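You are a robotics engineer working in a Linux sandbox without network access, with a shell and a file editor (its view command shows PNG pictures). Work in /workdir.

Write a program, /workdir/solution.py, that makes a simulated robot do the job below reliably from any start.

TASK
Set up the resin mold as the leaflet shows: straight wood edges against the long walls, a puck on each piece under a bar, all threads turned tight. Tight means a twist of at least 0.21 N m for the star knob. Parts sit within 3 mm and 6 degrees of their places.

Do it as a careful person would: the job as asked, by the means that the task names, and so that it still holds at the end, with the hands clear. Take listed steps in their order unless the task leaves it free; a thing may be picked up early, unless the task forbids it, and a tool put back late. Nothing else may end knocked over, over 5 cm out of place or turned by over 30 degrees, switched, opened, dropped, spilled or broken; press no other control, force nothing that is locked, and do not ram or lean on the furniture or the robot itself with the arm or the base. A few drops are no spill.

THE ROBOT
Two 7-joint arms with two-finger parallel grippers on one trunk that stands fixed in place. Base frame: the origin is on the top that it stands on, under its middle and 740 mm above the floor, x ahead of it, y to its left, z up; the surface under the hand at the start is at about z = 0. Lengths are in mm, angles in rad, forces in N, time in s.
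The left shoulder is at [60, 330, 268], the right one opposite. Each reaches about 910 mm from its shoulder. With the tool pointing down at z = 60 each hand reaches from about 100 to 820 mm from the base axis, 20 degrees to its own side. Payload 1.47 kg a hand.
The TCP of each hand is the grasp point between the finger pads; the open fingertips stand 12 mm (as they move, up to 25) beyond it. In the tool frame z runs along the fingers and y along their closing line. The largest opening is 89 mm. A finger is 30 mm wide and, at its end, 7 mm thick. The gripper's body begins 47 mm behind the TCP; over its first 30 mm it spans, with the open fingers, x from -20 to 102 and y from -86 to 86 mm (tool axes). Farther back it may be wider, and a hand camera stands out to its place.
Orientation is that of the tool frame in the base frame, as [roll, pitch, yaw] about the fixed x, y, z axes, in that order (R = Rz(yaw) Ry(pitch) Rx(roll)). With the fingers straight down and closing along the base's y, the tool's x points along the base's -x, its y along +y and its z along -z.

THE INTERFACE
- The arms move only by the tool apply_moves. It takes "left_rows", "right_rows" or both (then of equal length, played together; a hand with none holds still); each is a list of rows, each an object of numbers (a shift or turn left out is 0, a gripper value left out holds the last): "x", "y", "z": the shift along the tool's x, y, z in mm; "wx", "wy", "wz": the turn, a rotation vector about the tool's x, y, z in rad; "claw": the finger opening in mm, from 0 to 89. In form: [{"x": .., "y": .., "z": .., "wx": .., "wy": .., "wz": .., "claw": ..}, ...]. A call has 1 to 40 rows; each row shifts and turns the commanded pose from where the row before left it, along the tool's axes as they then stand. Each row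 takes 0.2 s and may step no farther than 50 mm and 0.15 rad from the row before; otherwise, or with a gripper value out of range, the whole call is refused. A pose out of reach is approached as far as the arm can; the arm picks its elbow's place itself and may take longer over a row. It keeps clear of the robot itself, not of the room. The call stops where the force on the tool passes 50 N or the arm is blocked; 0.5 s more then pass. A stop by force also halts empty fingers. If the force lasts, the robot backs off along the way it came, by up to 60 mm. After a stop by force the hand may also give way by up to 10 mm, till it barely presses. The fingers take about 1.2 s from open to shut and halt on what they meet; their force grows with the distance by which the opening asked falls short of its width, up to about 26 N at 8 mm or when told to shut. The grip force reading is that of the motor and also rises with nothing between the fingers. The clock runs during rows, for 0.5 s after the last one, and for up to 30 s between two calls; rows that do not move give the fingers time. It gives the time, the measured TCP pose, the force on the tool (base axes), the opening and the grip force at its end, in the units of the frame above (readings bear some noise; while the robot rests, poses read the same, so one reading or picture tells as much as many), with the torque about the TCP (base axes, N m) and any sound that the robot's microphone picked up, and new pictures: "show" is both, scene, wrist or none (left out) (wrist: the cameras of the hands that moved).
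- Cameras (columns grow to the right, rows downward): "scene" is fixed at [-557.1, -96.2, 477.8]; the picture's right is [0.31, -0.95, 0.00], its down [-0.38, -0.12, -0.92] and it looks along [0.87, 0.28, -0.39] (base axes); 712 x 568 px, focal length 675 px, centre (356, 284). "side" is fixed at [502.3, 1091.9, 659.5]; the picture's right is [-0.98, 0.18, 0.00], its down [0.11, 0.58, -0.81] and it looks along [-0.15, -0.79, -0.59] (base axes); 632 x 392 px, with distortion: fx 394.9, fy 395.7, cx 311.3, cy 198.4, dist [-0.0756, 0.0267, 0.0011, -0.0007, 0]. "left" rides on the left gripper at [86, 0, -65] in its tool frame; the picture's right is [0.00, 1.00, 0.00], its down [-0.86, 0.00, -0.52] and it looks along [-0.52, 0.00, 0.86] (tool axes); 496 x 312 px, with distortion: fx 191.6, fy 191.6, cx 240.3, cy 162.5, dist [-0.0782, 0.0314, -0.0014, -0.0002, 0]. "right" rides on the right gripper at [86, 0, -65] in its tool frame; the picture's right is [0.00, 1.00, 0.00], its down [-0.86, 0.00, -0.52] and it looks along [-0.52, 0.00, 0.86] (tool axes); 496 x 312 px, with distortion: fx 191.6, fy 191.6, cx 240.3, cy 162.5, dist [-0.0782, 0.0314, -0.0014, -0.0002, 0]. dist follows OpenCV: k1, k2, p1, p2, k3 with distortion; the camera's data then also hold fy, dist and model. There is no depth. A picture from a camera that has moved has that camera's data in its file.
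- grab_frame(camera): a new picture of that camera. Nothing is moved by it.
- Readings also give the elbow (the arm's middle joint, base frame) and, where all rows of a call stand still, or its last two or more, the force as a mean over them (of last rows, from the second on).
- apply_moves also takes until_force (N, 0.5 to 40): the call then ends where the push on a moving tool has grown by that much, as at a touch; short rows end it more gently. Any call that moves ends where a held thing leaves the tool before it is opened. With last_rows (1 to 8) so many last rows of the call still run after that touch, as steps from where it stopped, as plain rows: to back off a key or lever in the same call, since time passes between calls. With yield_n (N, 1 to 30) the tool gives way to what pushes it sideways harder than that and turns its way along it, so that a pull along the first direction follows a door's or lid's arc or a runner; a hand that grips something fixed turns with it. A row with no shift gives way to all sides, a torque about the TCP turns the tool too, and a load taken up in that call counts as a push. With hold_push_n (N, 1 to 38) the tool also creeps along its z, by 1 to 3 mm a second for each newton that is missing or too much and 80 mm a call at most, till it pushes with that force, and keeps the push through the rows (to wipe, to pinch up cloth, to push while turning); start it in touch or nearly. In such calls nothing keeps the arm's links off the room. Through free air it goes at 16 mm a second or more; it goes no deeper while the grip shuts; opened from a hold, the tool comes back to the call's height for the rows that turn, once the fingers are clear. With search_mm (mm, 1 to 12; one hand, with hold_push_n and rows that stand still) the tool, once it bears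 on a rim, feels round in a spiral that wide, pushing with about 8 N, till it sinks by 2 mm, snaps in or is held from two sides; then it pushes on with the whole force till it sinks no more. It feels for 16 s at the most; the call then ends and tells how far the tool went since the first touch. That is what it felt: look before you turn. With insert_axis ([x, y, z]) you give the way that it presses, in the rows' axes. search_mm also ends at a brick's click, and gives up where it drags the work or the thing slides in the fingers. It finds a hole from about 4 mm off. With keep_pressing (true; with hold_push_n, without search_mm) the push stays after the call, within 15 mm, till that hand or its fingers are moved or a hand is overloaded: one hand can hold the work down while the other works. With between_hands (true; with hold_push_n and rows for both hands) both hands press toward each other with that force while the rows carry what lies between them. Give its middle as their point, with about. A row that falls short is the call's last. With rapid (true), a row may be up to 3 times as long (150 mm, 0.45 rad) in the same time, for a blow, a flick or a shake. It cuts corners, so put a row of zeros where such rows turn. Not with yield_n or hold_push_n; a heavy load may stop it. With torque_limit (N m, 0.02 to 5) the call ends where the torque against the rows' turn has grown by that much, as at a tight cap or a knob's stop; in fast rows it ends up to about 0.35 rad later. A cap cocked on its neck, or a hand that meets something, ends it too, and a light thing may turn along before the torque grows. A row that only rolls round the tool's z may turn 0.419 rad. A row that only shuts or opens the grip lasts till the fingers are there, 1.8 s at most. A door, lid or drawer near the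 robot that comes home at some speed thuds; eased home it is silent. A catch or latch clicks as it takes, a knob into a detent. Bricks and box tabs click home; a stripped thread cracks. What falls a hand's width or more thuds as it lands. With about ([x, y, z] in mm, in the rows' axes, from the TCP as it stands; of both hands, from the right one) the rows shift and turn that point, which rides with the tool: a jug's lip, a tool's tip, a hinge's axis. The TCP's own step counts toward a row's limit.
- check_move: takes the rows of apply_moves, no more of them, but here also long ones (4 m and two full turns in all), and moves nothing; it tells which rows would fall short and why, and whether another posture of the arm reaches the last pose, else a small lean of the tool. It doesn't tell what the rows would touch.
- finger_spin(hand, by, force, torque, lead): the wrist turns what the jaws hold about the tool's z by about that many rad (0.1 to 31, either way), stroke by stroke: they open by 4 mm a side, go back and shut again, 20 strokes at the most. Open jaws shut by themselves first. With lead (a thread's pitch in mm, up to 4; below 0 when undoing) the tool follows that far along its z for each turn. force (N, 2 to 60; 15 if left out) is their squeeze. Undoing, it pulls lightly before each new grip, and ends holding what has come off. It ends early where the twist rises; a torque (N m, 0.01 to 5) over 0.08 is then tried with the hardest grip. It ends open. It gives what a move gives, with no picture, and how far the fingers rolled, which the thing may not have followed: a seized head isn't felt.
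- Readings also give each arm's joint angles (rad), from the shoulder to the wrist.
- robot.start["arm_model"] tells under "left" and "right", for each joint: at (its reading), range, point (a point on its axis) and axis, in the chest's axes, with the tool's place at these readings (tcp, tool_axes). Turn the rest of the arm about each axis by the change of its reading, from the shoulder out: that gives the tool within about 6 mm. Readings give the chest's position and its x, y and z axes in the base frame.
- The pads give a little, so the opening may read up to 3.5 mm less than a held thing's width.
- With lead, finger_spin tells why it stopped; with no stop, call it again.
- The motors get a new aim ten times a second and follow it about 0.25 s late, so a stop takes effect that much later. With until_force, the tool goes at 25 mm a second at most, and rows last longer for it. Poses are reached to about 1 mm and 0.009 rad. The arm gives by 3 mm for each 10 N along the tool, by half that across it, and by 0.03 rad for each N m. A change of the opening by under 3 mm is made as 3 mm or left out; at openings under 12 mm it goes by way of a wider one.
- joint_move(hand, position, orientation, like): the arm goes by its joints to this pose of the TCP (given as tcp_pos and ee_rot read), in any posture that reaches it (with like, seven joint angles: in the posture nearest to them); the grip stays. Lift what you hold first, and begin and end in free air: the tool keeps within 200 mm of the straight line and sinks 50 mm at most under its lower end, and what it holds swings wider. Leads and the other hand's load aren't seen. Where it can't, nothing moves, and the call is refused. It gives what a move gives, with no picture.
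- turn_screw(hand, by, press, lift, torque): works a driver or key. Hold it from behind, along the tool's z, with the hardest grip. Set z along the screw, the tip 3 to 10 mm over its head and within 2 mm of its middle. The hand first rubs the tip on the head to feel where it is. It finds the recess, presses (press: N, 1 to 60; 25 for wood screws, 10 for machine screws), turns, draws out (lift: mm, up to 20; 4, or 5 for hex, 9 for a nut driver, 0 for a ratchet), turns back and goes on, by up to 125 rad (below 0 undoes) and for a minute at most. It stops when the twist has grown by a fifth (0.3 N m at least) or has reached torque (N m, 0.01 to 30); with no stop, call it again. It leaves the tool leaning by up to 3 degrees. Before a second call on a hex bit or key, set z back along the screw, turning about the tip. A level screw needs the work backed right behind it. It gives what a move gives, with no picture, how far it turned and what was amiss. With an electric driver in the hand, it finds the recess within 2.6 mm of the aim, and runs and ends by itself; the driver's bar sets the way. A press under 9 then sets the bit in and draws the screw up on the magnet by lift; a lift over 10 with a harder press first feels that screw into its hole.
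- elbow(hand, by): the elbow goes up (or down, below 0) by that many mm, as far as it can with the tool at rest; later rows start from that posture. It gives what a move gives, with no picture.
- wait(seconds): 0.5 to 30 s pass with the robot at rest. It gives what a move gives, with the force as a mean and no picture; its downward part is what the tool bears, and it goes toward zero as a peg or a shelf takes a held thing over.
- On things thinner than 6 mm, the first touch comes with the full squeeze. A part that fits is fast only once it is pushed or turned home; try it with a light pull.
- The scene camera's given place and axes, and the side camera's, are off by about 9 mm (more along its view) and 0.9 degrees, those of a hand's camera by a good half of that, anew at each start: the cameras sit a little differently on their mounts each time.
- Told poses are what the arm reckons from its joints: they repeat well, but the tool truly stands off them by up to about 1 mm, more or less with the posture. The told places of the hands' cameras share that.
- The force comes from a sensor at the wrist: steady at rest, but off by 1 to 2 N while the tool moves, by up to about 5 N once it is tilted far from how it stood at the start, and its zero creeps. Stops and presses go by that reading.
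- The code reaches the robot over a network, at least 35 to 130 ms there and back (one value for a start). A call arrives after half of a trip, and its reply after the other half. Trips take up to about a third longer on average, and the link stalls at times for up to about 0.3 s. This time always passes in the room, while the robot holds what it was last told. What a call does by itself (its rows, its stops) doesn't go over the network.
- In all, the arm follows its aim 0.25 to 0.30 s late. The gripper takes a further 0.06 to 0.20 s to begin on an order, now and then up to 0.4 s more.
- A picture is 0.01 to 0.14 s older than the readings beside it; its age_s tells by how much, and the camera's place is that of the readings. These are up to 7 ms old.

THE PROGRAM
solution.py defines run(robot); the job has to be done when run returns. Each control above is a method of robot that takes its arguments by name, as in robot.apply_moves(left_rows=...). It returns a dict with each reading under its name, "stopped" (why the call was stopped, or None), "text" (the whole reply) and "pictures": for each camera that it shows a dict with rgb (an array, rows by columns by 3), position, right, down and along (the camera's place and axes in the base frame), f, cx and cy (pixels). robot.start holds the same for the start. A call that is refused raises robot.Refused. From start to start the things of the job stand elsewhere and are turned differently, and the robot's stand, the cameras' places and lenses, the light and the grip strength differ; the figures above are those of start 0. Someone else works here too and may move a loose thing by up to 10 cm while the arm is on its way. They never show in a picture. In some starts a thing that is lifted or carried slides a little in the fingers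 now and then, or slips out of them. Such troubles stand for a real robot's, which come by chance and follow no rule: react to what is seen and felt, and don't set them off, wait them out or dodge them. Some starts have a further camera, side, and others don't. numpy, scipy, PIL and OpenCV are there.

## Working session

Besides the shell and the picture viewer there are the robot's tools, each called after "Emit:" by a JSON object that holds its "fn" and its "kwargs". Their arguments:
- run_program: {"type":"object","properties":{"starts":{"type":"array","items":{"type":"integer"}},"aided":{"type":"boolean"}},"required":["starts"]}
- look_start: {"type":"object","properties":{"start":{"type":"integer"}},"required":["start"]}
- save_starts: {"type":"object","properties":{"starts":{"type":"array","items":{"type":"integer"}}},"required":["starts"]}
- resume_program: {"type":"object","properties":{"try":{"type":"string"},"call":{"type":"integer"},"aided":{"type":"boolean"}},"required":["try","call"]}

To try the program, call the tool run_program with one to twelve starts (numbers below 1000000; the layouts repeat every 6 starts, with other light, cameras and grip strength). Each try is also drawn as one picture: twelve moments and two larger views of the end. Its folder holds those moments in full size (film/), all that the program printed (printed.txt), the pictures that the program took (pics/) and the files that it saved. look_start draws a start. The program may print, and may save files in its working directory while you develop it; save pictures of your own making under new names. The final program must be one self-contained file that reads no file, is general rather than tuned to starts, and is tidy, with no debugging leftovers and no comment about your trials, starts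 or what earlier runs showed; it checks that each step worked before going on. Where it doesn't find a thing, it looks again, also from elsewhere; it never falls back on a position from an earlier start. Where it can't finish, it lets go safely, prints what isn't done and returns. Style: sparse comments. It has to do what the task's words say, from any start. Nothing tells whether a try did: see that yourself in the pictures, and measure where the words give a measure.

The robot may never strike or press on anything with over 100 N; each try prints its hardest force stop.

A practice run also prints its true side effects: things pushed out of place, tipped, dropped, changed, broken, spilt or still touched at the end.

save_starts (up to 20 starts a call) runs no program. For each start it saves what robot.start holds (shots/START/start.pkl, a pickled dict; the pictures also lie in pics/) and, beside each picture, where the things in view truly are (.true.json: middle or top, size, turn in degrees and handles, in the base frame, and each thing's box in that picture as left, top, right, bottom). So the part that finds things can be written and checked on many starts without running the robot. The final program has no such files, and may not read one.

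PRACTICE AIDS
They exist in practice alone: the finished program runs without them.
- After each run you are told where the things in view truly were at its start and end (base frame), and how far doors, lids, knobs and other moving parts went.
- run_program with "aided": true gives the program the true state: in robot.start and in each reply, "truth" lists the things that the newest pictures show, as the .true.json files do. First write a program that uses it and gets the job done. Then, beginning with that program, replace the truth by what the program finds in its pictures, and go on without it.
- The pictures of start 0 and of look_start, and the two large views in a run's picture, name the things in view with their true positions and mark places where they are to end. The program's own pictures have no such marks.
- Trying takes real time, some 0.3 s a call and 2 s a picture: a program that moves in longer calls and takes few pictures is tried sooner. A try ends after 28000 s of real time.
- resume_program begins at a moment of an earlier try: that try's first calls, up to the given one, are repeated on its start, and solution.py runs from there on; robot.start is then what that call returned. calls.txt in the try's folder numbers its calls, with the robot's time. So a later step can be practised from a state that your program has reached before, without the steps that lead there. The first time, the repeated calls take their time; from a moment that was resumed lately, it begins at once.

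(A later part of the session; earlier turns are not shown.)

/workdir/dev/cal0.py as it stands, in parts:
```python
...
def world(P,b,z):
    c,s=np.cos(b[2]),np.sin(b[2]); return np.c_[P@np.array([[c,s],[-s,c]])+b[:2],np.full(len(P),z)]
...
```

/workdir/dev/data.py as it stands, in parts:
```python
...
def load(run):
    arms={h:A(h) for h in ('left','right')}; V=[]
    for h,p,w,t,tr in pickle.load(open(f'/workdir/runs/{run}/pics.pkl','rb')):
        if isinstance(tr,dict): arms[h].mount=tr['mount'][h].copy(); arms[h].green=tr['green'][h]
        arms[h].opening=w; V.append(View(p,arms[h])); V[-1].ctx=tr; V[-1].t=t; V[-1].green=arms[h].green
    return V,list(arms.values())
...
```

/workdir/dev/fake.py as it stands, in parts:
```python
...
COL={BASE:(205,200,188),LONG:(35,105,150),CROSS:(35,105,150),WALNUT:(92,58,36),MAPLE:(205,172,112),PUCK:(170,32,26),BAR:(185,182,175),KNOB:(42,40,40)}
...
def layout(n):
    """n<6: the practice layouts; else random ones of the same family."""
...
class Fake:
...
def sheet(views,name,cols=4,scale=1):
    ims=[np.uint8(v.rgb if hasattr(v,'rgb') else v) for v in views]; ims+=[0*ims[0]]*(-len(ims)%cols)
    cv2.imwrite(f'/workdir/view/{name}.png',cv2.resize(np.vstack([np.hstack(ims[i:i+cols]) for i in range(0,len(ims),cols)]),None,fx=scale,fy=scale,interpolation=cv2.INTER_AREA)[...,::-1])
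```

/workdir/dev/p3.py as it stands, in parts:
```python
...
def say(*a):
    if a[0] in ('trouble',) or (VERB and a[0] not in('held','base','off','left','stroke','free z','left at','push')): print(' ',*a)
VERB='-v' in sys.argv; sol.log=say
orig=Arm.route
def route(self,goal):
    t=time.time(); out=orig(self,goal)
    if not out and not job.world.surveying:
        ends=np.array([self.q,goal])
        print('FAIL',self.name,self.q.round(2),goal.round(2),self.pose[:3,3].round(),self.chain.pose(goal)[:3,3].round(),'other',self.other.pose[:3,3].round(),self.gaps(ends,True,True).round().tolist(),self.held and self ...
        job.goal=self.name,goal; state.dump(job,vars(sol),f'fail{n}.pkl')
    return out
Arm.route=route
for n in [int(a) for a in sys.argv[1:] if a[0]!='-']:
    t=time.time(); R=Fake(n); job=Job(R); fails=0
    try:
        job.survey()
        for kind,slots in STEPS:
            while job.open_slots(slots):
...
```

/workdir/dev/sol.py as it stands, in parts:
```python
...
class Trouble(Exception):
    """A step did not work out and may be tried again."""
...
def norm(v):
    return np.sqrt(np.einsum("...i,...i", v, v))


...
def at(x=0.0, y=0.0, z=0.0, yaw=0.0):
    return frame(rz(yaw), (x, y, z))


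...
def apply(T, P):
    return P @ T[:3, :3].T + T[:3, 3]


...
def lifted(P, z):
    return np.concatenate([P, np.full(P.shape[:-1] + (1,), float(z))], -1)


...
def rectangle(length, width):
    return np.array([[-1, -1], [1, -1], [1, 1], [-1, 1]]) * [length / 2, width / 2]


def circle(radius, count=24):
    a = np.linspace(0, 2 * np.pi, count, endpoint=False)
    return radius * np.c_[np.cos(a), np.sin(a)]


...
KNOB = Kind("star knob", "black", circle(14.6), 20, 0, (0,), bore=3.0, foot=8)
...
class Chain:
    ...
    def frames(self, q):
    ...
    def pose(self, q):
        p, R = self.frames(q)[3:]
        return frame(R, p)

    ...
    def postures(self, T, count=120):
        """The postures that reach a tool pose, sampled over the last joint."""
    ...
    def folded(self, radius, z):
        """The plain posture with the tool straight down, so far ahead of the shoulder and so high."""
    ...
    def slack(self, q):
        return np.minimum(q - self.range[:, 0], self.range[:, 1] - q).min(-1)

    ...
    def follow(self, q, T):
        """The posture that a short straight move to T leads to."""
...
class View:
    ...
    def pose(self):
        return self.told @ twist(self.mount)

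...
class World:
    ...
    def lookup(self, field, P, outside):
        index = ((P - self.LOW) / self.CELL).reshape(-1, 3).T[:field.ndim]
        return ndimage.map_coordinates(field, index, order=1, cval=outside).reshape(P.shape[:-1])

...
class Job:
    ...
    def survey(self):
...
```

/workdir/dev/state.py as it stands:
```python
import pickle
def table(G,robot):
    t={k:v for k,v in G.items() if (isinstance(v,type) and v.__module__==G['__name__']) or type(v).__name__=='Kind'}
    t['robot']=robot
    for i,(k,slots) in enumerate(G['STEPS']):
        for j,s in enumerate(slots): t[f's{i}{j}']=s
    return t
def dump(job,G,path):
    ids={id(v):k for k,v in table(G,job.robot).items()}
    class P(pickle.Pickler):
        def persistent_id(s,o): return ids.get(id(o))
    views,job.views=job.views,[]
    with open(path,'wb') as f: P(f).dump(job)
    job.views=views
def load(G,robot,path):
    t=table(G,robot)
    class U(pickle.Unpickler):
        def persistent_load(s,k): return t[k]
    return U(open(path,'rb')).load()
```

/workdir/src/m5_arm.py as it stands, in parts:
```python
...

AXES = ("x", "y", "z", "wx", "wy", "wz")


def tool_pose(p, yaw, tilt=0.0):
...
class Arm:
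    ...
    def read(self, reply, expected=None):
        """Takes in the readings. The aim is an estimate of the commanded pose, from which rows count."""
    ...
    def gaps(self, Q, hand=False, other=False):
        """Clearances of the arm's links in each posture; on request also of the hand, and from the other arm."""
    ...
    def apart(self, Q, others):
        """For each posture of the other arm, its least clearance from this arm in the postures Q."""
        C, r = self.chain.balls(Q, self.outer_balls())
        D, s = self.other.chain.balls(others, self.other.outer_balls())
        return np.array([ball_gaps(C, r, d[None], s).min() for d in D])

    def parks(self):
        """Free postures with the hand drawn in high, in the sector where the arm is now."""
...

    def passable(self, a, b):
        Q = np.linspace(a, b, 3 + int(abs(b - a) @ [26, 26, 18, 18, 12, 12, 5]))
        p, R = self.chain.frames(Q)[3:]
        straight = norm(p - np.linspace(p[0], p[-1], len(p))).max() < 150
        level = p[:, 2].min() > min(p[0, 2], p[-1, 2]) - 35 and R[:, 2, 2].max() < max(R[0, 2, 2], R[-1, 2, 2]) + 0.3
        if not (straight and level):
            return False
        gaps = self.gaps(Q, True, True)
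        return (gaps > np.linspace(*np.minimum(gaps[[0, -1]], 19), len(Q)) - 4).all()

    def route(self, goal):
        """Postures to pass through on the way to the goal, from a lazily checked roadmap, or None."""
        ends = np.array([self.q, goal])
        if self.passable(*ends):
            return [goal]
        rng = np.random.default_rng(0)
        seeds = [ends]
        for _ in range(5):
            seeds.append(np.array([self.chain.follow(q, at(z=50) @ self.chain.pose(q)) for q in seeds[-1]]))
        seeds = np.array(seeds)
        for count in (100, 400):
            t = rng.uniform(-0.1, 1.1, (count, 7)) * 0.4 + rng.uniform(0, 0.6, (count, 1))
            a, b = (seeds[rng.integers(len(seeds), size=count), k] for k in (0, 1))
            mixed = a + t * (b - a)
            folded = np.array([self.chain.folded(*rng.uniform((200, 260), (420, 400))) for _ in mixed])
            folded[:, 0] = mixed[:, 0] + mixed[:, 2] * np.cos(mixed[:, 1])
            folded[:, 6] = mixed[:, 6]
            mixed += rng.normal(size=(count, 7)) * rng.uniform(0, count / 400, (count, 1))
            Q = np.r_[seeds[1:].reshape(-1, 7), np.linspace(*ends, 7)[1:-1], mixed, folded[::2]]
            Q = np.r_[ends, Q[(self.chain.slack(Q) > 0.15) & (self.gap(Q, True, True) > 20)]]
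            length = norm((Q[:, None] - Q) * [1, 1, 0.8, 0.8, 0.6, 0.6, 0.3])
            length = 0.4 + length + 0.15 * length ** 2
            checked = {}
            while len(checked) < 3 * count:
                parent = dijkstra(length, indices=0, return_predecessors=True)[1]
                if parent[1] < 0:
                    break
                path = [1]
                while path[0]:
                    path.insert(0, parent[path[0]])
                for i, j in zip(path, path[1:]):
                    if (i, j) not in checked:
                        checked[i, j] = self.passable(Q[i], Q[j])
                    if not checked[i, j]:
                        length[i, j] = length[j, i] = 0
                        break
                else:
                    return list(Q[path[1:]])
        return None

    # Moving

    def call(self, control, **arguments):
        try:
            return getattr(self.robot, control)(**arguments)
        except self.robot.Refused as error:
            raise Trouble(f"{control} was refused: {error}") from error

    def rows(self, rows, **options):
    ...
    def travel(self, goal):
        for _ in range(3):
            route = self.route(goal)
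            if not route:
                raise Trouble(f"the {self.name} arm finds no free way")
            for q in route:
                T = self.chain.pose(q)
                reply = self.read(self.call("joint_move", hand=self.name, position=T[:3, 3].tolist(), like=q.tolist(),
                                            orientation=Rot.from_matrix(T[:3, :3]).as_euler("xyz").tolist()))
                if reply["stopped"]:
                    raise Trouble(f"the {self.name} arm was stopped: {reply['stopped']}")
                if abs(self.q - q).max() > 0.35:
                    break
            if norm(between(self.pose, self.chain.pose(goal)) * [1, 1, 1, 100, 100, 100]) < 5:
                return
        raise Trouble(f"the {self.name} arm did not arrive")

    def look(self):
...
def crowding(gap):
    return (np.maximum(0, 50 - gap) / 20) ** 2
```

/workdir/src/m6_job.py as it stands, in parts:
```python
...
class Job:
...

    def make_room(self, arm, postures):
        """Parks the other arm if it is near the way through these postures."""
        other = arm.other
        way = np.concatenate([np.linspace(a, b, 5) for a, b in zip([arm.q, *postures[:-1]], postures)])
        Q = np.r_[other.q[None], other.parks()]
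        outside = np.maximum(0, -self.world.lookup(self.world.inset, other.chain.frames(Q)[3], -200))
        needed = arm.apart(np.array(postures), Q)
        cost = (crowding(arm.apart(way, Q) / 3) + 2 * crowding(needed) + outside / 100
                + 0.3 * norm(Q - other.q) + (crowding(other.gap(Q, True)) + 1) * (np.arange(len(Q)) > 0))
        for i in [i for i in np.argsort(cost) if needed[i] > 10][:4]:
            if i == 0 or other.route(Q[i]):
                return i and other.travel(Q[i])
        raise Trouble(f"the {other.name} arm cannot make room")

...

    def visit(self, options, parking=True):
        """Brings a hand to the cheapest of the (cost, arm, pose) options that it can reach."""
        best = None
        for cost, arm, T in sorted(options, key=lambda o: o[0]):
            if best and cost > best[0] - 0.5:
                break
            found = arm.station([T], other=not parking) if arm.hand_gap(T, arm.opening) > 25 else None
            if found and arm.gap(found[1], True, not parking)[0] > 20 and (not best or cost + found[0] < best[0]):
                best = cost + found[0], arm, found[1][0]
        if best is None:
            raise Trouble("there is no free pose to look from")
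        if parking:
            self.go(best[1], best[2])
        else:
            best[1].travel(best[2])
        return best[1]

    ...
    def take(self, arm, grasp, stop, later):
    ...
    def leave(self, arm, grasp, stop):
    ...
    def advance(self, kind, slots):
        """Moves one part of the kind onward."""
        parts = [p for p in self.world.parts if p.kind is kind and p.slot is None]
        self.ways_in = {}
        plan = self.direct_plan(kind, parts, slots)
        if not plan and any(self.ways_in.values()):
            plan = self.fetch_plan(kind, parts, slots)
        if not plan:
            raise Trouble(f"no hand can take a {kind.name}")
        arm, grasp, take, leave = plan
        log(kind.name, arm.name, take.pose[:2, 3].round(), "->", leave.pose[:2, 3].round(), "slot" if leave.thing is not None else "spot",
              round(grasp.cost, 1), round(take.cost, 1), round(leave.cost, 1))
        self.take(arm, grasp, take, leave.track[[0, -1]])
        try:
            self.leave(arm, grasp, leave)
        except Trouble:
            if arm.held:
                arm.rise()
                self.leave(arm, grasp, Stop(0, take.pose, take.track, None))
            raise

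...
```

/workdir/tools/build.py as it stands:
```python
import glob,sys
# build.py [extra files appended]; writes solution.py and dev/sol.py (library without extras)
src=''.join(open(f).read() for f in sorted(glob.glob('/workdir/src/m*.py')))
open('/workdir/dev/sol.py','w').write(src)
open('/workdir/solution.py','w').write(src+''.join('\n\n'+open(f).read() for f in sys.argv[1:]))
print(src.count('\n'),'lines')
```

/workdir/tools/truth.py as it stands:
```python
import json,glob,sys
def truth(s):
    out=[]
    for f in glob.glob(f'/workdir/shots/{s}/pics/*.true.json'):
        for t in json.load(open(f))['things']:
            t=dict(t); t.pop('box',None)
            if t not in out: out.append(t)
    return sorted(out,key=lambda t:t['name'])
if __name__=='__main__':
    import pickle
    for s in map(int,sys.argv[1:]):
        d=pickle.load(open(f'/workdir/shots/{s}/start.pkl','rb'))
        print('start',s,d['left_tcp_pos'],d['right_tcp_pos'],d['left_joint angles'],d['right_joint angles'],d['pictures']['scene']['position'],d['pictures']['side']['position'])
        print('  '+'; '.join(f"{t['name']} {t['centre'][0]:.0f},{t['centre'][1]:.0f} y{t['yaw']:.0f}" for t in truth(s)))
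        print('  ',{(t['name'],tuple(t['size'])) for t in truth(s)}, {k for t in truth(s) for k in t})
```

```bash
cd /workdir/dev; cat a.log | tail -3 | cut -c1-300; cat > t1.py <<'E'
from data import *
ims=[]
for n in range(6):
    L=layout(n); k=.42; lo=np.array([-300,-620]); im=np.full((int(1250*k),int(1100*k),3),60,np.uint8)
    def px(P): return np.int32(np.c_[(P[:,0]-lo[0])*k,(630-P[:,1])*k])
    for p in [L.base]+L.parts: cv2.fillPoly(im,[px(apply(p.pose,lifted(p.kind.outline,0)))],COL[p.kind] if p.kind is not KNOB else (0,0,0))
    for c,r in (((60,330),63),((60,-330),63),((0,0),45)): cv2.polylines(im,[px(c+circle(r))],True,(255,255,255))
    cv2.polylines(im,[px(rectangle(180,54)-[20,0])],True,(255,255,0))
    cv2.polylines(im,[px(apply(L.leaflet,lifted(rectangle(424,130)+[0,65],0)))],True,(255,200,200))
    cv2.putText(im,str(n),(5,20),0,.7,(255,255,0)); ims.append(im)
sheet(ims,'a',3)
E
python t1.py
```

```text
  trouble the right arm finds no free way 166
TROUBLE the right arm finds no free way
4 t 343 calls 166 pics 48 cpu 47 bad 13 hits {}
```

View /workdir/view/a.png

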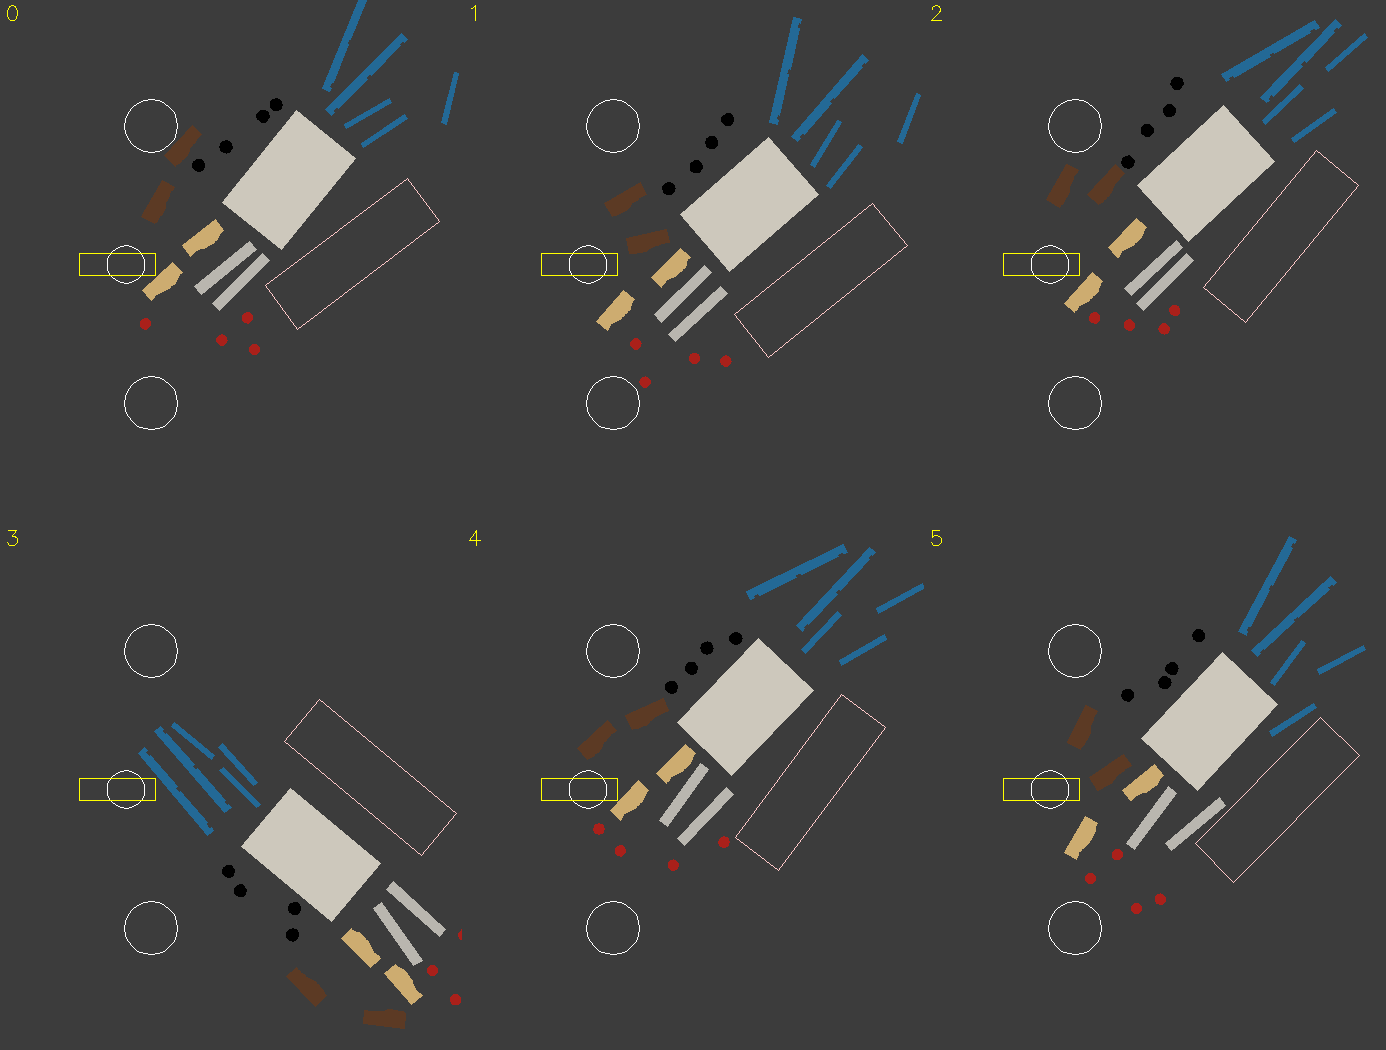

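```bash
cd /workdir; python - <<'E'
p='src/m5_arm.py'; s=open(p).read()
old=s[s.index("    def passable"):s.index("    # Moving")]
new='''    def route(self, goal):
        """Postures to pass through on the way to the goal, or None."""
        ends = np.array([self.q, goal])
        floor = self.gaps(ends, True, True) - 3
        most_tilt = max(self.chain.frames(ends)[4][:, 2, 2].max() + 0.3, -0.4 if self.held else 0.5)

        def free(Q):
            margin = (floor + 50 * norm((Q[:, None] - ends) * SWEEP)[..., None]).min(1).clip(max=15)
            return ((self.gaps(Q, True, True) > margin).all(1) & (self.chain.slack(Q) > 0.1)
                    & (self.chain.frames(Q)[4][:, 2, 2] < most_tilt))

        def passable(a, b):
            Q = np.linspace(a, b, 3 + int(26 * abs(b - a) @ SWEEP))
            p = self.chain.frames(Q)[3]
            straight = norm(p - np.linspace(p[0], p[-1], len(p))).max() < 150
            return straight and p[:, 2].min() > min(p[0, 2], p[-1, 2]) - 35 and free(Q[1:-1]).all()

        if passable(*ends):
            return [goal]
        seeds = [ends]
        for _ in range(5):
            seeds.append(np.array([self.chain.follow(q, at(z=50) @ self.chain.pose(q)) for q in seeds[-1]]))
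        seeds = np.array(seeds)
        near = np.r_[seeds[1:].reshape(-1, 7), self.samples(seeds, 100, 0.2, np.random.default_rng(0))]
        near = near[free(near)]
        return (shortest(np.r_[ends, near], passable, 60)
                or shortest(np.r_[ends, self.explore(seeds, free)], passable, 900))

    def samples(self, seeds, count, noise, rng):
        """Postures between those near the start and near the goal, and drawn-in ones."""
        t = rng.uniform(-0.1, 1.1, (count, 7)) * 0.4 + rng.uniform(0, 0.6, (count, 1))
        a, b = (seeds[rng.integers(len(seeds), size=count), k] for k in (0, 1))
        Q = a + t * (b - a)
        for q in Q[::3]:
            q[:6] = self.chain.folded(*rng.uniform((200, 260), (420, 400)))[:6] + np.eye(6)[0] * (q[0] + q[2] * np.cos(q[1]))
        return Q + rng.normal(size=(count, 7)) * rng.uniform(0, noise, (count, 1))

    def explore(self, seeds, free):
        """Grows a tree from each end, and returns the postures along the branches where they meet."""
        rng = np.random.default_rng(1)
        trees = [([q], [0]) for q in seeds[0]]

        def grow(nodes, parents, targets):
            known = np.array(nodes)
            gap = norm((targets[:, None] - known) * SWEEP)
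            start, length = gap.argmin(1), gap.min(1)
            t = np.minimum(1, np.arange(1, 15) * 0.04 / (length[:, None] + 1e-9))
            Q = known[start, None] + t[..., None] * (targets - known[start])[:, None]
            steps = np.cumprod(free(Q.reshape(-1, 7)).reshape(t.shape), 1).sum(1)
            moved = np.nonzero(steps > 1)[0]
            nodes += list(Q[moved, steps[moved] - 1])
            parents += list(start[moved])
            return len(known) + np.arange(len(moved)), moved, t[moved, steps[moved] - 1] == 1

        for turn in range(160):
            own, other = trees[turn % 2], trees[1 - turn % 2]
            fresh = grow(*own, self.samples(seeds, 20, 0.3 + turn / 40, rng))[0]
            for _ in range(4):
                if not len(fresh):
                    break
                tips, moved, met = grow(*other, np.array(own[0])[fresh])
                fresh = fresh[moved]
                if met.any():
                    way = []
                    for (nodes, parents), i in ((own, fresh[met][0]), (other, tips[met][0])):
                        while i:
                            way += list(np.linspace(nodes[i], nodes[parents[i]], 2, endpoint=False))
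                            i = parents[i]
                    return np.array(way)
        return np.zeros((0, 7))

'''
s=s.replace(old,new)
s=s.replace('''AXES = ("x", "y", "z", "wx", "wy", "wz")
''','''AXES = ("x", "y", "z", "wx", "wy", "wz")
SWEEP = np.array([1, 1, 0.7, 0.7, 0.5, 0.5, 0.2])  # how far each joint moves the arm
''')
s+='''

def shortest(Q, passable, budget):
    """The shortest way from Q[0] to Q[1] over the other postures; only promising steps are checked."""
    length = norm((Q[:, None] - Q) * SWEEP)
    length = 0.3 + length + 0.15 * length ** 2
    checked = {}
    while len(checked) < budget:
        parent = dijkstra(length, indices=0, return_predecessors=True)[1]
        if parent[1] < 0:
            break
        path = [1]
        while path[0]:
            path.insert(0, parent[path[0]])
        for i, j in zip(path, path[1:]):
            if (i, j) not in checked:
                checked[i, j] = passable(Q[i], Q[j])
            if not checked[i, j]:
                length[i, j] = length[j, i] = 0
                break
        else:
            return list(Q[path[1:]])
    return None
'''
open(p,'w').write(s)
E
python tools/build.py; cd dev; cat > t1.py <<'E'
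from data import *
import state,sol,time
for n in (0,4,1):
    job=state.load(vars(sol),None,f'fail{n}.pkl'); arm=[a for a in job.arms if a.name==job.goal[0]][0]
    t=time.time(); r=arm.route(job.goal[1]); print(n,time.time()-t)
    for q in [arm.q]+(r or []): print('  ',q.round(2),arm.chain.pose(q)[:3,3].round(),arm.chain.pose(q)[2,2].round(2))
E
OMP_NUM_THREADS=1 python t1.py
```

```text
1506 lines
0 1.6202597618103027
   [-1.6  -0.3  -1.37  2.82  1.91 -1.14 -0.36] [-145.  151.  143.] -0.73
   [-0.9  -0.45 -0.85  2.69  1.74 -0.7  -0.2 ] [-174.  624.  172.] -0.8
   [-0.24 -0.62 -0.36  2.62  1.41 -0.13 -0.14] [373. 663. 341.] -0.45
   [ 0.19 -0.71 -0.01  2.57  1.16  0.29 -0.11] [500. 252. 429.] -0.38
   [-0.39 -1.61 -0.04  1.75  0.13  1.56 -0.84] [ -1. 291. 704.] -0.12
   [-0.44 -1.58  0.11  1.58  0.47  1.28 -0.9 ] [-35. 114. 791.] 0.24
   [-0.39 -1.73  0.76  1.15  1.29  0.56 -1.1 ] [-364. -320.  538.] 0.21
   [ 0.22 -1.22  0.9   1.85  0.61  0.43 -1.16] [ -88. -164.  688.] 0.08
   [ 1.04 -0.91  1.13  2.62  0.87  1.19 -0.02] [-140.   80.  140.] -1.0
4 0.5615220069885254
   [ 1.11  0.43  0.06  1.77 -0.03  0.95  0.38] [284. 192. 130.] -1.0
   [ 0.77  0.11  0.48  2.2  -0.28  1.35  1.3 ] [223. -26. 136.] -0.86
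   [ 0.54  0.88  1.63  1.92 -0.96  1.7   1.33] [ 17. 116. 189.] -0.95
   [ 0.36  1.34  1.75  2.16 -1.24  1.64  1.77] [  9.  99. 124.] -1.0
   [ 0.33  1.39  1.82  2.18 -1.28  1.67  1.8 ] [ 12. 105. 140.] -1.0
1 0.5001165866851807
   [-2.6  -0.54  0.    2.26  0.    1.42  1.07] [-214.  495.  325.] -1.0
   [-1.61 -0.23  0.49  2.21 -0.2   1.33  0.64] [172. 680. 243.] -0.94
   [-0.55 -0.02  0.86  2.3  -0.35  1.22  0.16] [415. 292. 149.] -0.89
   [-0.05  0.04  1.    2.38 -0.42  1.17 -0.07] [309. 111. 112.] -0.86
   [-0.05  0.52  1.59  2.29 -0.65  1.01 -0.24] [115. -91. 131.] -1.0
   [-0.01  0.55  1.62  2.28 -0.66  1.   -0.26] [  80. -100.  140.] -1.0
```

```bash
cd /workdir; python - <<'E'
p='src/m6_job.py'; s=open(p).read()
old=s[s.index("    def make_room"):s.index("    def visit")]
new='''    def parking(self, arm, postures):
        """Where the other arm may wait while this one goes through the postures, the best place first."""
        other = arm.other
        way = np.concatenate([np.linspace(a, b, 5) for a, b in zip([arm.q, *postures[:-1]], postures)])
        Q = np.r_[other.q[None], other.parks()]
        moving = np.arange(len(Q)) > 0
        outside = np.maximum(0, -self.world.lookup(self.world.inset, other.chain.frames(Q)[3], -200))
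        needed, now = arm.apart(np.array(postures), Q), arm.apart(arm.q[None], Q)
        cost = (crowding(arm.apart(way, Q) / 3) + 2 * crowding(needed) + outside / 100
                + 0.3 * norm(Q - other.q) + (crowding(other.gap(Q, True)) + 1) * moving)
        return [Q[i] for i in np.argsort(cost) if needed[i] > 10 and (now[i] > 25 or not i)]

    def go(self, arm, goal, later=(), retreat=True):
        other = arm.other
        for park in self.parking(arm, [goal, *later])[:4]:
            was, other.q = other.q, park
            possible = arm.route(goal)
            other.q = was
            if possible and ((park == was).all() or other.route(park)):
                other.travel(park)
                self.active = arm
                return arm.travel(goal)
        for park in self.parking(other, [other.q])[1:2] if retreat else ():
            arm.travel(park)
            return self.go(arm, goal, later, False)
        raise Trouble(f"the {arm.name} arm finds no free way")

'''
s=s.replace(old,new)
s=s.replace('''round(grasp.cost, 1), round(take.cost, 1), round(leave.cost, 1))''','''round(grasp.cost, 1), round(take.cost, 1), round(leave.cost, 1), take.track[-1], leave.track[-1])''')
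open(p,'w').write(s)
p='src/m5_arm.py'; s=open(p).read()
s=s.replace('''        for _ in range(3):
            route = self.route(goal)
''','''        for _ in range(3 * (goal != self.q).any()):
            route = self.route(goal)
''').replace('''                return
        raise Trouble(f"the {self.name} arm did not arrive")''','''                return
        if (goal != self.q).any():
            raise Trouble(f"the {self.name} arm did not arrive")''')
open(p,'w').write(s)
E
python tools/build.py; cd dev; sed -i 's/print(. .,\*a)/print(" ",*[x.round(1).tolist() if isinstance(x,np.ndarray) else x for x in a])/' p3.py;  sed -i "s/'left at','push')/'left at','push','spin','long wall','cross wall','star knob')/" p3.py
export OMP_NUM_THREADS=1; (timeout 550 python -u p3.py -v -1 0 4  > a.log 2>&1 &) ; timeout 550 python -u p3.py -v -1 1 2 > b.log 2>&1; sleep 20; cut -c1-200 a.log b.log | sed 's/\.0\b//g; s/, / /g; s/ piece//'
```

```text
1515 lines
  walnut right [80 147] -> [336 171] slot 0.5 2.6 2.8 [0.5 0.7 1.1 2.2 -0.9 0.8 1.1] [1.2 0.6 -0 1.8 0 0.8 0.2]
  walnut left [140 281] -> [-140 100] spot 6.6 3.3 4.4 [0.6 -0.4 -1.2 3 -0.1 1 -2.7] [-0.8 -0.7 -2.3 2.9 1.5 -1.3 0.2]
  walnut left [-140 99] -> [407 257] slot 0.5 4.2 2.9 [0.8 -0.8 1.6 2.7 1.2 0.9 -0.1] [0.3 -0.1 -0.1 2.8 -0 0.4 -2.1]
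FAIL left [-1.6  -0.3  -1.37  2.82  1.91 -1.14 -0.36] [ 1.05 -0.93  1.13  2.63  0.88  1.21 -0.02] [-145.  150.  143.] [-140.   83.  140.] other [ 203. -150.  325.] [[27 97 103 128 369] 
FAIL left [-1.6  -0.3  -1.37  2.82  1.91 -1.14 -0.36] [ 1.05 -0.93  1.13  2.63  0.88  1.21 -0.02] [-145.  150.  143.] [-140.   83.  140.] other [ 203. -150.  325.] [[27 97 103 128 304] 
FAIL left [-1.6  -0.3  -1.37  2.82  1.91 -1.14 -0.36] [ 1.05 -0.93  1.13  2.63  0.88  1.21 -0.02] [-145.  150.  143.] [-140.   83.  140.] other [ 203. -150.  325.] [[27 97 103 128 356] 
FAIL left [-1.6  -0.3  -1.37  2.82  1.91 -1.14 -0.36] [ 1.05 -0.93  1.13  2.63  0.88  1.21 -0.02] [-145.  150.  143.] [-140.   83.  140.] other [ 203. -150.  325.] [[27 97 103 128 304] 
  maple left [186 60] -> [438 233] slot 0.5 2.2 2.7 [0.9 -0.1 0.2 2.9 0.1 0.4 -1.4] [0.3 0.2 0.1 2.4 -0 0.5 1.2]
  maple left [89 -43] -> [130 40] spot 4 2.4 3.7 [1.2 0 0.1 2.7 1.2 0.5 -2.3] [-1.3 -0.7 1.9 2.9 -1.5 -1.2 0.1]
  maple left [130 40] -> [367 145] slot 0.5 2.6 2.8 [1 -0.2 0.3 2.9 0.1 0.4 2.3] [0.4 0.1 0.1 2.5 -0 0.5 -1.6]
  puck left [289 -127] -> [455 220] slot 1 1.7 2.5 [1 0.4 0.1 2.3 -0.2 0.2 0.3] [0.3 -0 0 2.7 0.4 0.3 -0.8]
  puck left [46 -141] -> [383 134] slot 0 2.6 2.8 [0.6 0.7 1.1 2.2 -0.9 0.8 -0.4] [0.3 0 0.2 2.6 -0 0.6 -0.1]
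  puck right [306 -202] -> [320 184] slot 0 2.4 3.2 [0.4 -0.2 0.1 2.9 0 0.4 0.5] [1.1 0.5 0 1.8 -0 0.8 1.8]
  puck left [228 -179] -> [391 270] slot 1 1.9 3.2 [1.1 0.4 0.1 2.2 0.2 0.3 -0.5] [-1.4 -0.6 1.6 2.5 0.5 1 2.3]
  clamp bar left [237 -8] -> [423 245] slot 0 1.6 1.7 [1 0.1 0.1 2.6 -0 0.4 1.8] [0.2 -0.1 0 2.6 0 0.6 -0.4]
  clamp bar left [274 -42] -> [352 159] slot 0 2.8 1.7 [-0.2 0.7 1.2 2.3 -1 0.8 -0.6] [0.5 -0.2 0.1 2.7 0 0.6 -0.2]
  trouble the star knob did not get tight 477
TROUBLE the star knob did not get tight
0 t 1058 calls 477 pics 110 cpu 97 bad 5 hits {('world' 'rows' 'left'): (189 np.float64(-2.8) [186 300 24] np.float64(3.5))}
  walnut right [143 178] -> [321 171] slot 0.5 2.1 2.8 [1.1 0.4 0.3 2.1 -0.2 0.6 1.2] [1.1 0.6 0 1.8 -0 0.7 0.4]
  walnut right [24 116] -> [399 251] slot 0.5 5.5 3.6 [0.3 1.5 1.6 2.2 -1.5 1.5 1.8] [1.1 0.9 0 1.2 -0 1 0.3]
  maple right [213 60] -> [349 143] slot 1 2.6 2.3 [0.1 0.7 1.1 2.1 -0.6 1 -2.3] [1 0.4 -0.1 2.2 -0 0.3 0.2]
  maple left [101 -29] -> [130 10] spot 2.1 2.6 3.1 [1.1 -0 0.2 2.8 1.3 0.5 -2.3] [1.1 -0.1 0.1 2.9 1.5 0.4 -2.3]
  maple left [130 10] -> [427 224] slot 0.5 2 2.6 [1.1 -0.1 0.2 2.8 0 0.4 -0.8] [0.4 0.2 -0 2.4 0 0.5 1.2]
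  puck left [77 -146] -> [364 128] slot 0 1.6 2.8 [1.4 0.4 0.1 2.2 -0.1 0.6 0.5] [0.6 -0 -0.1 2.6 -0 0.6 -0.2]
  puck left [324 -125] -> [441 210] slot 0 1.8 2.8 [1 0.5 0.1 2 -0 0.6 -1.5] [0.4 0.1 -0.1 2.5 0 0.6 -0.5]
  trouble the left arm finds no free way 288
TROUBLE the left arm finds no free way
4 t 582 calls 288 pics 74 cpu 61 bad 9 hits {}
  walnut left [144 53] -> [413 195] slot 0.5 2.4 2.5 [1 -0.2 0.4 2.9 0.1 0.4 1.5] [0.4 -0 -0.1 2.7 -0 0.4 1]
  walnut right [92 153] -> [329 121] slot 0.5 1.9 2.9 [1.1 0.4 0.4 2.2 -0.3 0.6 1.2] [1.2 0.5 -0.1 2 0 0.7 0.4]
  maple right [200 -10] -> [354 92] slot 0.5 1.5 3.7 [1 0.1 0.1 2.6 -0 0.4 0.4] [-0.1 0.7 1 2.1 -0.8 0.8 -2.4]
  maple left [70 -112] -> [440 166] slot 0.5 3 2.8 [0.3 0.6 1.2 2.3 -0.9 0.8 -0.1] [0.1 0.3 0.4 2.3 -0.2 0.6 1.3]
  puck left [254 -223] -> [452 150] slot 1 2.1 2.2 [1.2 0.6 0.1 1.9 -0.5 0.5 1.2] [0.5 0 -0.1 2.6 0.4 0.3 -0.8]
  puck left [114 -189] -> [400 211] slot 0 2.4 2.7 [1.1 0.5 0.4 2 -0.3 0.7 -2] [0.4 -0.1 -0.1 2.6 -0 0.6 -0.5]
  puck right [328 -230] -> [368 77] slot 0 2.3 2.9 [0.3 -0.1 0 2.9 0 0.4 -1.7] [0.9 0.4 -0 2.1 0 0.7 -1.4]
  puck left [136 -279] -> [340 -230] spot 3 3.9 3.6 [1 0.6 0.4 2 1.5 0.3 -2.2] [0.1 1 1.1 2 -2.2 0.6 1.6]
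  puck right [340 -230] -> [316 137] slot 0 2.2 3 [0.4 -0.1 -0 2.9 -0 0.4 -1.2] [1.1 0.4 -0 2 0 0.7 -1.2]
  clamp bar right [226 -68] -> [342 106] slot 0 2.2 1.6 [1 -0.1 0 2.8 0 0.4 0.2] [1.1 0.4 -0.1 2 0.1 0.8 -1.3]
  clamp bar right [262 -118] -> [427 180] slot 0 2.4 2.1 [0.8 -0.1 -0 2.9 -0 0.4 0.1] [1 0.7 -0.1 1.5 0.1 1 -1.4]
  trouble the star knob did not get tight 427
TROUBLE the star knob did not get tight
1 t 944 calls 427 pics 101 cpu 75 bad 4 hits {('world' 'joint' 'right'): (281 np.float64(-1.1) [392 -197 188] np.float64(12)) ('world' 'rows' 'right'): (282 np.float64(-2.5) [395
  walnut right [137 189] -> [316 193] slot 0.5 2.4 2.9 [1.2 0.5 0.3 2.1 -0.2 0.6 0.8] [1.1 0.6 0.1 1.7 -0.1 0.8 0.5]
  walnut right [34 186] -> [399 270] slot 0.8 2.2 4.7 [1 0.5 0.6 2.1 -0.5 0.7 -2.2] [0.7 1.2 0.8 1 -0.8 1.2 -2.5]
  maple right [187 61] -> [344 165] slot 0.5 2.4 3.1 [1.1 0.2 0.1 2.4 -0.1 0.5 -2.7] [1 0.5 0 1.9 -0 0.7 0.2]
  maple left [83 -69] -> [160 40] spot 5 2.6 1.8 [1.4 0.6 -0.7 2.6 -1.5 -1.1 0.1] [0.4 0.1 0.3 2.6 0.9 0.9 -2.7]
  maple left [160 40] -> [426 241] slot 0.5 2.5 2.5 [1 -0.1 0.2 2.8 0 0.4 1.7] [0.2 0.2 0.1 2.5 -0 0.5 -2]
  puck left [106 -127] -> [440 226] slot 0 1.6 2.7 [1.3 0.3 0.1 2.3 -0.1 0.5 -2.1] [0.3 0 -0 2.5 0 0.6 -0.6]
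  puck left [297 -109] -> [385 285] slot 1 1.5 2.8 [1.1 0.3 0 2.3 0.5 0.3 -0.9] [-0.6 -0 0.8 2.5 -0.2 0.8 2.7]
  puck right [272 -153] -> [304 208] slot 1 2 2.6 [0.8 -0.1 0 2.8 -0.3 0.7 2.6] [1 0.5 0 1.8 0.4 0.7 -1.5]
  puck right [189 -144] -> [357 149] slot 1 2.5 2.8 [0.7 -0.2 0.1 2.9 0.4 0.6 -2.6] [1.1 0.6 0 1.7 -0.3 1 2.1]
  clamp bar right [247 -8] -> [330 178] slot 0 1.7 1.8 [1.1 0.1 -0.1 2.6 0 0.4 0.3] [1 0.5 0.1 1.8 -0.1 0.9 1.9]
  clamp bar right [273 -42] -> [412 255] slot 0 1.7 3.3 [1 0.1 -0.1 2.7 0 0.4 0.1] [1 0.9 -0 1.1 0 1.1 1.8]
  trouble the star knob did not get tight 585
TROUBLE the star knob did not get tight
2 t 1457 calls 585 pics 124 cpu 88 bad 0 hits {}
```

```bash
cd /workdir/dev; python - <<'E'
p='p3.py'; s=open(p).read()
s=s.replace("Arm.route=route\n","""og=Job.go
def go(self,arm,goal,later=(),retreat=True):
    try: return og(self,arm,goal,later,retreat)
    except Trouble:
        if not job.world.surveying: job.goal=arm.name,goal,later; state.dump(job,vars(sol),f'fail{n}.pkl')
        raise
Job.go=go
oa=Job.advance
def adv(self,kind,slots):
    self.robot.proto=dict(self.robot.proto); L=self.robot; r,self.robot=self.robot,None
    for a in self.arms: a.robot=None
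    import copy
    class Box: pass
    b=Box(); b.robot=None; b.views=[]; v,self.views=self.views,[]
    t=state.table(vars(sol),0); ids={id(x):k for k,x in t.items() if k!='robot'}
    class P(pickle.Pickler):
        def persistent_id(s,o): return ids.get(id(o))
    with open(f'snap/{n}_{r.n}.pkl','wb') as f: P(f).dump((self,r))
    self.views=v; self.robot=r
    for a in self.arms: a.robot=r
    return oa(self,kind,slots)
Job.advance=adv
def begin(a):
    if '_' not in a:
        R=Fake(int(a)); job=Job(R); return R,job
    job,R=state.load(vars(sol),None,f'snap/{a}.pkl'); job.robot=R
    for x in job.arms: x.robot=R
    return R,job
""").replace("for n in [int(a) for a in sys.argv[1:] if a[0]!='-']:\n    t=time.time(); R=Fake(n); job=Job(R); fails=0","for a in [a for a in sys.argv[1:] if a[0]!='-']:\n    t=time.time(); n=int(a.split('_')[0]); R,job=begin(a); fails=0").replace("        job.survey()\n","        if job.world.base is None: job.survey()\n")
s=s.replace("""        job.goal=self.name,goal; state.dump(job,vars(sol),f'fail{n}.pkl')\n""","")
s=s.replace("VERB='-v' in sys.argv;","VERB='-v' in sys.argv\nif '-vv' in sys.argv: say=lambda *a: print(' ',*[x.round(1).tolist() if isinstance(x,np.ndarray) else x for x in a])\n").replace("\n sol.log=say","\nsol.log=say")
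open(p,'w').write(s)
E
mkdir -p snap; export OMP_NUM_THREADS=1; (timeout 550 python -u p3.py -1 4  > a.log 2>&1 &) ; timeout 550 python -u p3.py -1 1 > b.log 2>&1; cat a.log b.log | cut -c1-200; ls snap | tr '\n' ' '; python -u p3.py -1 -vv $(ls -t snap/1_* | head -1 | xargs basename | sed 's/.pkl//') | cut -c1-150; cat > t1.py <<'E'
from data import *
import state,sol,time
job=state.load(vars(sol),None,f'fail4.pkl'); arm=[a for a in job.arms if a.name==job.goal[0]][0]
print(arm.q,arm.pose[:3,3],arm.other.q,arm.other.pose[:3,3],job.goal[1],arm.chain.pose(job.goal[1])[:3,3])
Q=np.r_[arm.other.q[None],arm.other.parks()]
print(Q[:,0],arm.apart(np.array([job.goal[1],*job.goal[2]]),Q).round(),arm.apart(arm.q[None],Q).round())
E
python t1.py
```

```text
Traceback (most recent call last):
  File "/workdir/dev/p3.py", line 49, in <module>
    try: job.advance(kind,job.open_slots(slots))
         ~~~~~~~~~~~^^^^^^^^^^^^^^^^^^^^^^^^^^^^
  File "/workdir/dev/p3.py", line 32, in adv
    with open(f'snap/{n}_{r.n}.pkl','wb') as f: P(f).dump((self,r))
                                                ~~~~~~~~~^^^^^^^^^^
AttributeError: Can't get local object 'layout.<locals>.fits'
1 t 97 calls 43 pics 18 cpu 38 bad 19 hits {}
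1_43.pkl [ 1.113  0.426  0.06   1.768 -0.03   0.949  0.385] [284.366 191.709 129.782] [-1.85  -0.542  0.     2.262  0.     1.422 -0.071] [-27.962 637.412 324.791] [ 0.331  1.394  1.816  2.18  -1.285  1.666  1.796] [ 12.442 105.101 139.637]Traceback (most recent call last):
  File "/workdir/dev/p3.py", line 44, in <module>
    t=time.time(); n=int(a.split('_')[0]); R,job=begin(a); fails=0
                                                 ~~~~~^^^
  File "/workdir/dev/p3.py", line 40, in begin
    job,R=state.load(vars(sol),None,f'snap/{a}.pkl'); job.robot=R
          ~~~~~~~~~~^^^^^^^^^^^^^^^^^^^^^^^^^^^^^^^^
  File "/workdir/dev/state.py", line 19, in load
    return U(open(path,'rb')).load()
           ~~~~~~~~~~~~~~~~~~~~~~~^^
EOFError: Ran out of input
Traceback (most recent call last):
  File "/workdir/dev/t1.py", line 6, in <module>
    print(Q[:,0],arm.apart(np.array([job.goal[1],*job.goal[2]]),Q).round(),arm.apart(arm.q[None],Q).round())
                                                  ~~~~~~~~^^^
IndexError: tuple index out of range
```

```bash
cd /workdir/dev; sed -i '/^    L.fits=fits$/d' fake.py; export OMP_NUM_THREADS=1; timeout 550 python -u p3.py -1 4  > a.log 2>&1 & timeout 550 python -u p3.py -1 1 > b.log 2>&1; wait; cat a.log b.log | cut -c1-200;  python -u p3.py -1 -vv $(ls -t snap/1_* | head -1 | xargs basename | sed 's/.pkl//') 2>&1| cut -c1-150; python t1.py
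```

```text
  trouble the left arm finds no free way 288
TROUBLE the left arm finds no free way
4 t 582 calls 288 pics 74 cpu 71 bad 9 hits {}
  trouble the star knob did not get tight 427
TROUBLE the star knob did not get tight
1 t 944 calls 427 pics 101 cpu 91 bad 4 hits {('world', 'joint', 'right'): (281, np.float64(-1.1), [392.0, -197.0, 188.0], np.float64(12.0)), ('world', 'rows', 'right'): (282, np.float64(-2.5), [395.0
  star knob right [194.0, 180.0] -> [387.0, 55.0] slot 0.0 1.7 1.6 [1.1, 0.5, 0.3, 2.0, -0.2, 0.7, -1.7] [0.8, 0.3, 0.0, 2.1, -0.0, 0.8, -1.4]
  held [0.1, 0.0, -0.1, 0.0, 0.0, 0.0] 36 [0.1, 0.0, -0.1, 0.0, 0.0, 0.0] 36
  base [0.4, 0.7, -0.3, -0.0, -0.0, -0.0] 159 [0.3, 0.4]
  off [1.0, 0.8, 0.0, -0.0, 0.0, -0.0]
  held [0.0, 0.0, -0.0, 0.0, 0.0, 0.0] 32 [0.0, 0.0, -0.0, 0.0, 0.0, 0.0] 32
  base [0.2, 0.2, -0.4, -0.0, -0.0, -0.0] 125 [0.3, 0.4]
  off [-0.3, 0.2, 0.0, -0.0, 0.0, -0.0]
  left 6.881014922699194
  left 6.880065074282527
  stroke [386.6, 54.7, 108.1] -1.7888593486362008 30.334524518008536 [0, 0, 0]
  stroke [387.0, 54.6, 107.5] -1.7865857445594688 30.334524518279316 [0, 0, 0]
  stroke [386.8, 54.6, 107.2] -1.7843479384972176 30.33452451854677 [0, 0, 0]
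  stroke [386.4, 54.5, 106.3] -1.7821447274550857 30.334524518811424 [0, 0, 0]
  stroke [386.7, 54.6, 105.7] -1.7799749995485854 30.334524519073796 [0, 0, 0]
  stroke [386.9, 54.4, 105.1] -1.7778377230359868 30.334524519334305 [0, 0, 0]
  stroke [386.5, 54.3, 104.2] -1.7757319365776025 30.334524519593373 [0, 0, 0]
  stroke [386.8, 54.4, 104.1] -1.773656740576658 30.334524519851385 [0, 0, 0]
  stroke [386.4, 54.1, 103.2] -1.7716112894777778 30.33452452010868 [0, 0, 0]
  stroke [386.3, 54.4, 102.6] -1.769594784916492 30.33452452036561 [0, 0, 0]
  stroke [386.7, 54.3, 102.1] -1.7676064696276734 30.334524520622452 [0, 0, 0]
  stroke [386.9, 54.3, 101.2] -1.7656456220329835 30.33452452087952 [0, 0, 0]
  stroke [386.6, 54.2, 100.5] -1.7637115514375734 30.33452452113705 [0, 0, 0]
  stroke [386.5, 54.1, 100.1] -1.7618035937749037 30.33452452139533 [0, 0, 0]
  stroke [386.5, 54.2, 99.2] -1.7599211078457444 30.334524521654572 [0, 0, 0]
  stroke [386.7, 54.5, 98.7] -1.7580634720035695 30.33452452191503 [0, 0, 0]
  spin [386.7, 54.6, 96.7] None None
  spin [386.6, 54.4, 95.2] None None
  spin [386.4, 54.3, 93.0] None None
  spin [386.5, 54.2, 91.0] None None
  trouble the star knob did not get tight 427
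TROUBLE the star knob did not get tight
1 t 944 calls 427 pics 101 cpu 5 bad 4 hits {('world', 'joint', 'right'): (281, np.float64(-1.1), [392.0, -197.0, 188.0], np.float64(12.0)), ('world',
[ 0.65  -0.542  0.     2.262  0.     1.422 -0.169] [314.653 136.175 324.889] [ 0.65  -0.866  0.     2.447  0.     1.561  0.202] [ 243.07  -191.043  325.154] [ 0.987  0.291  0.063  1.956 -0.023  0.895 -1.557] [ 324.011 -125.026  133.129]
[0.65 0.65 0.9 ] [-31. -31. -34.] [177. 177. 142.]
```

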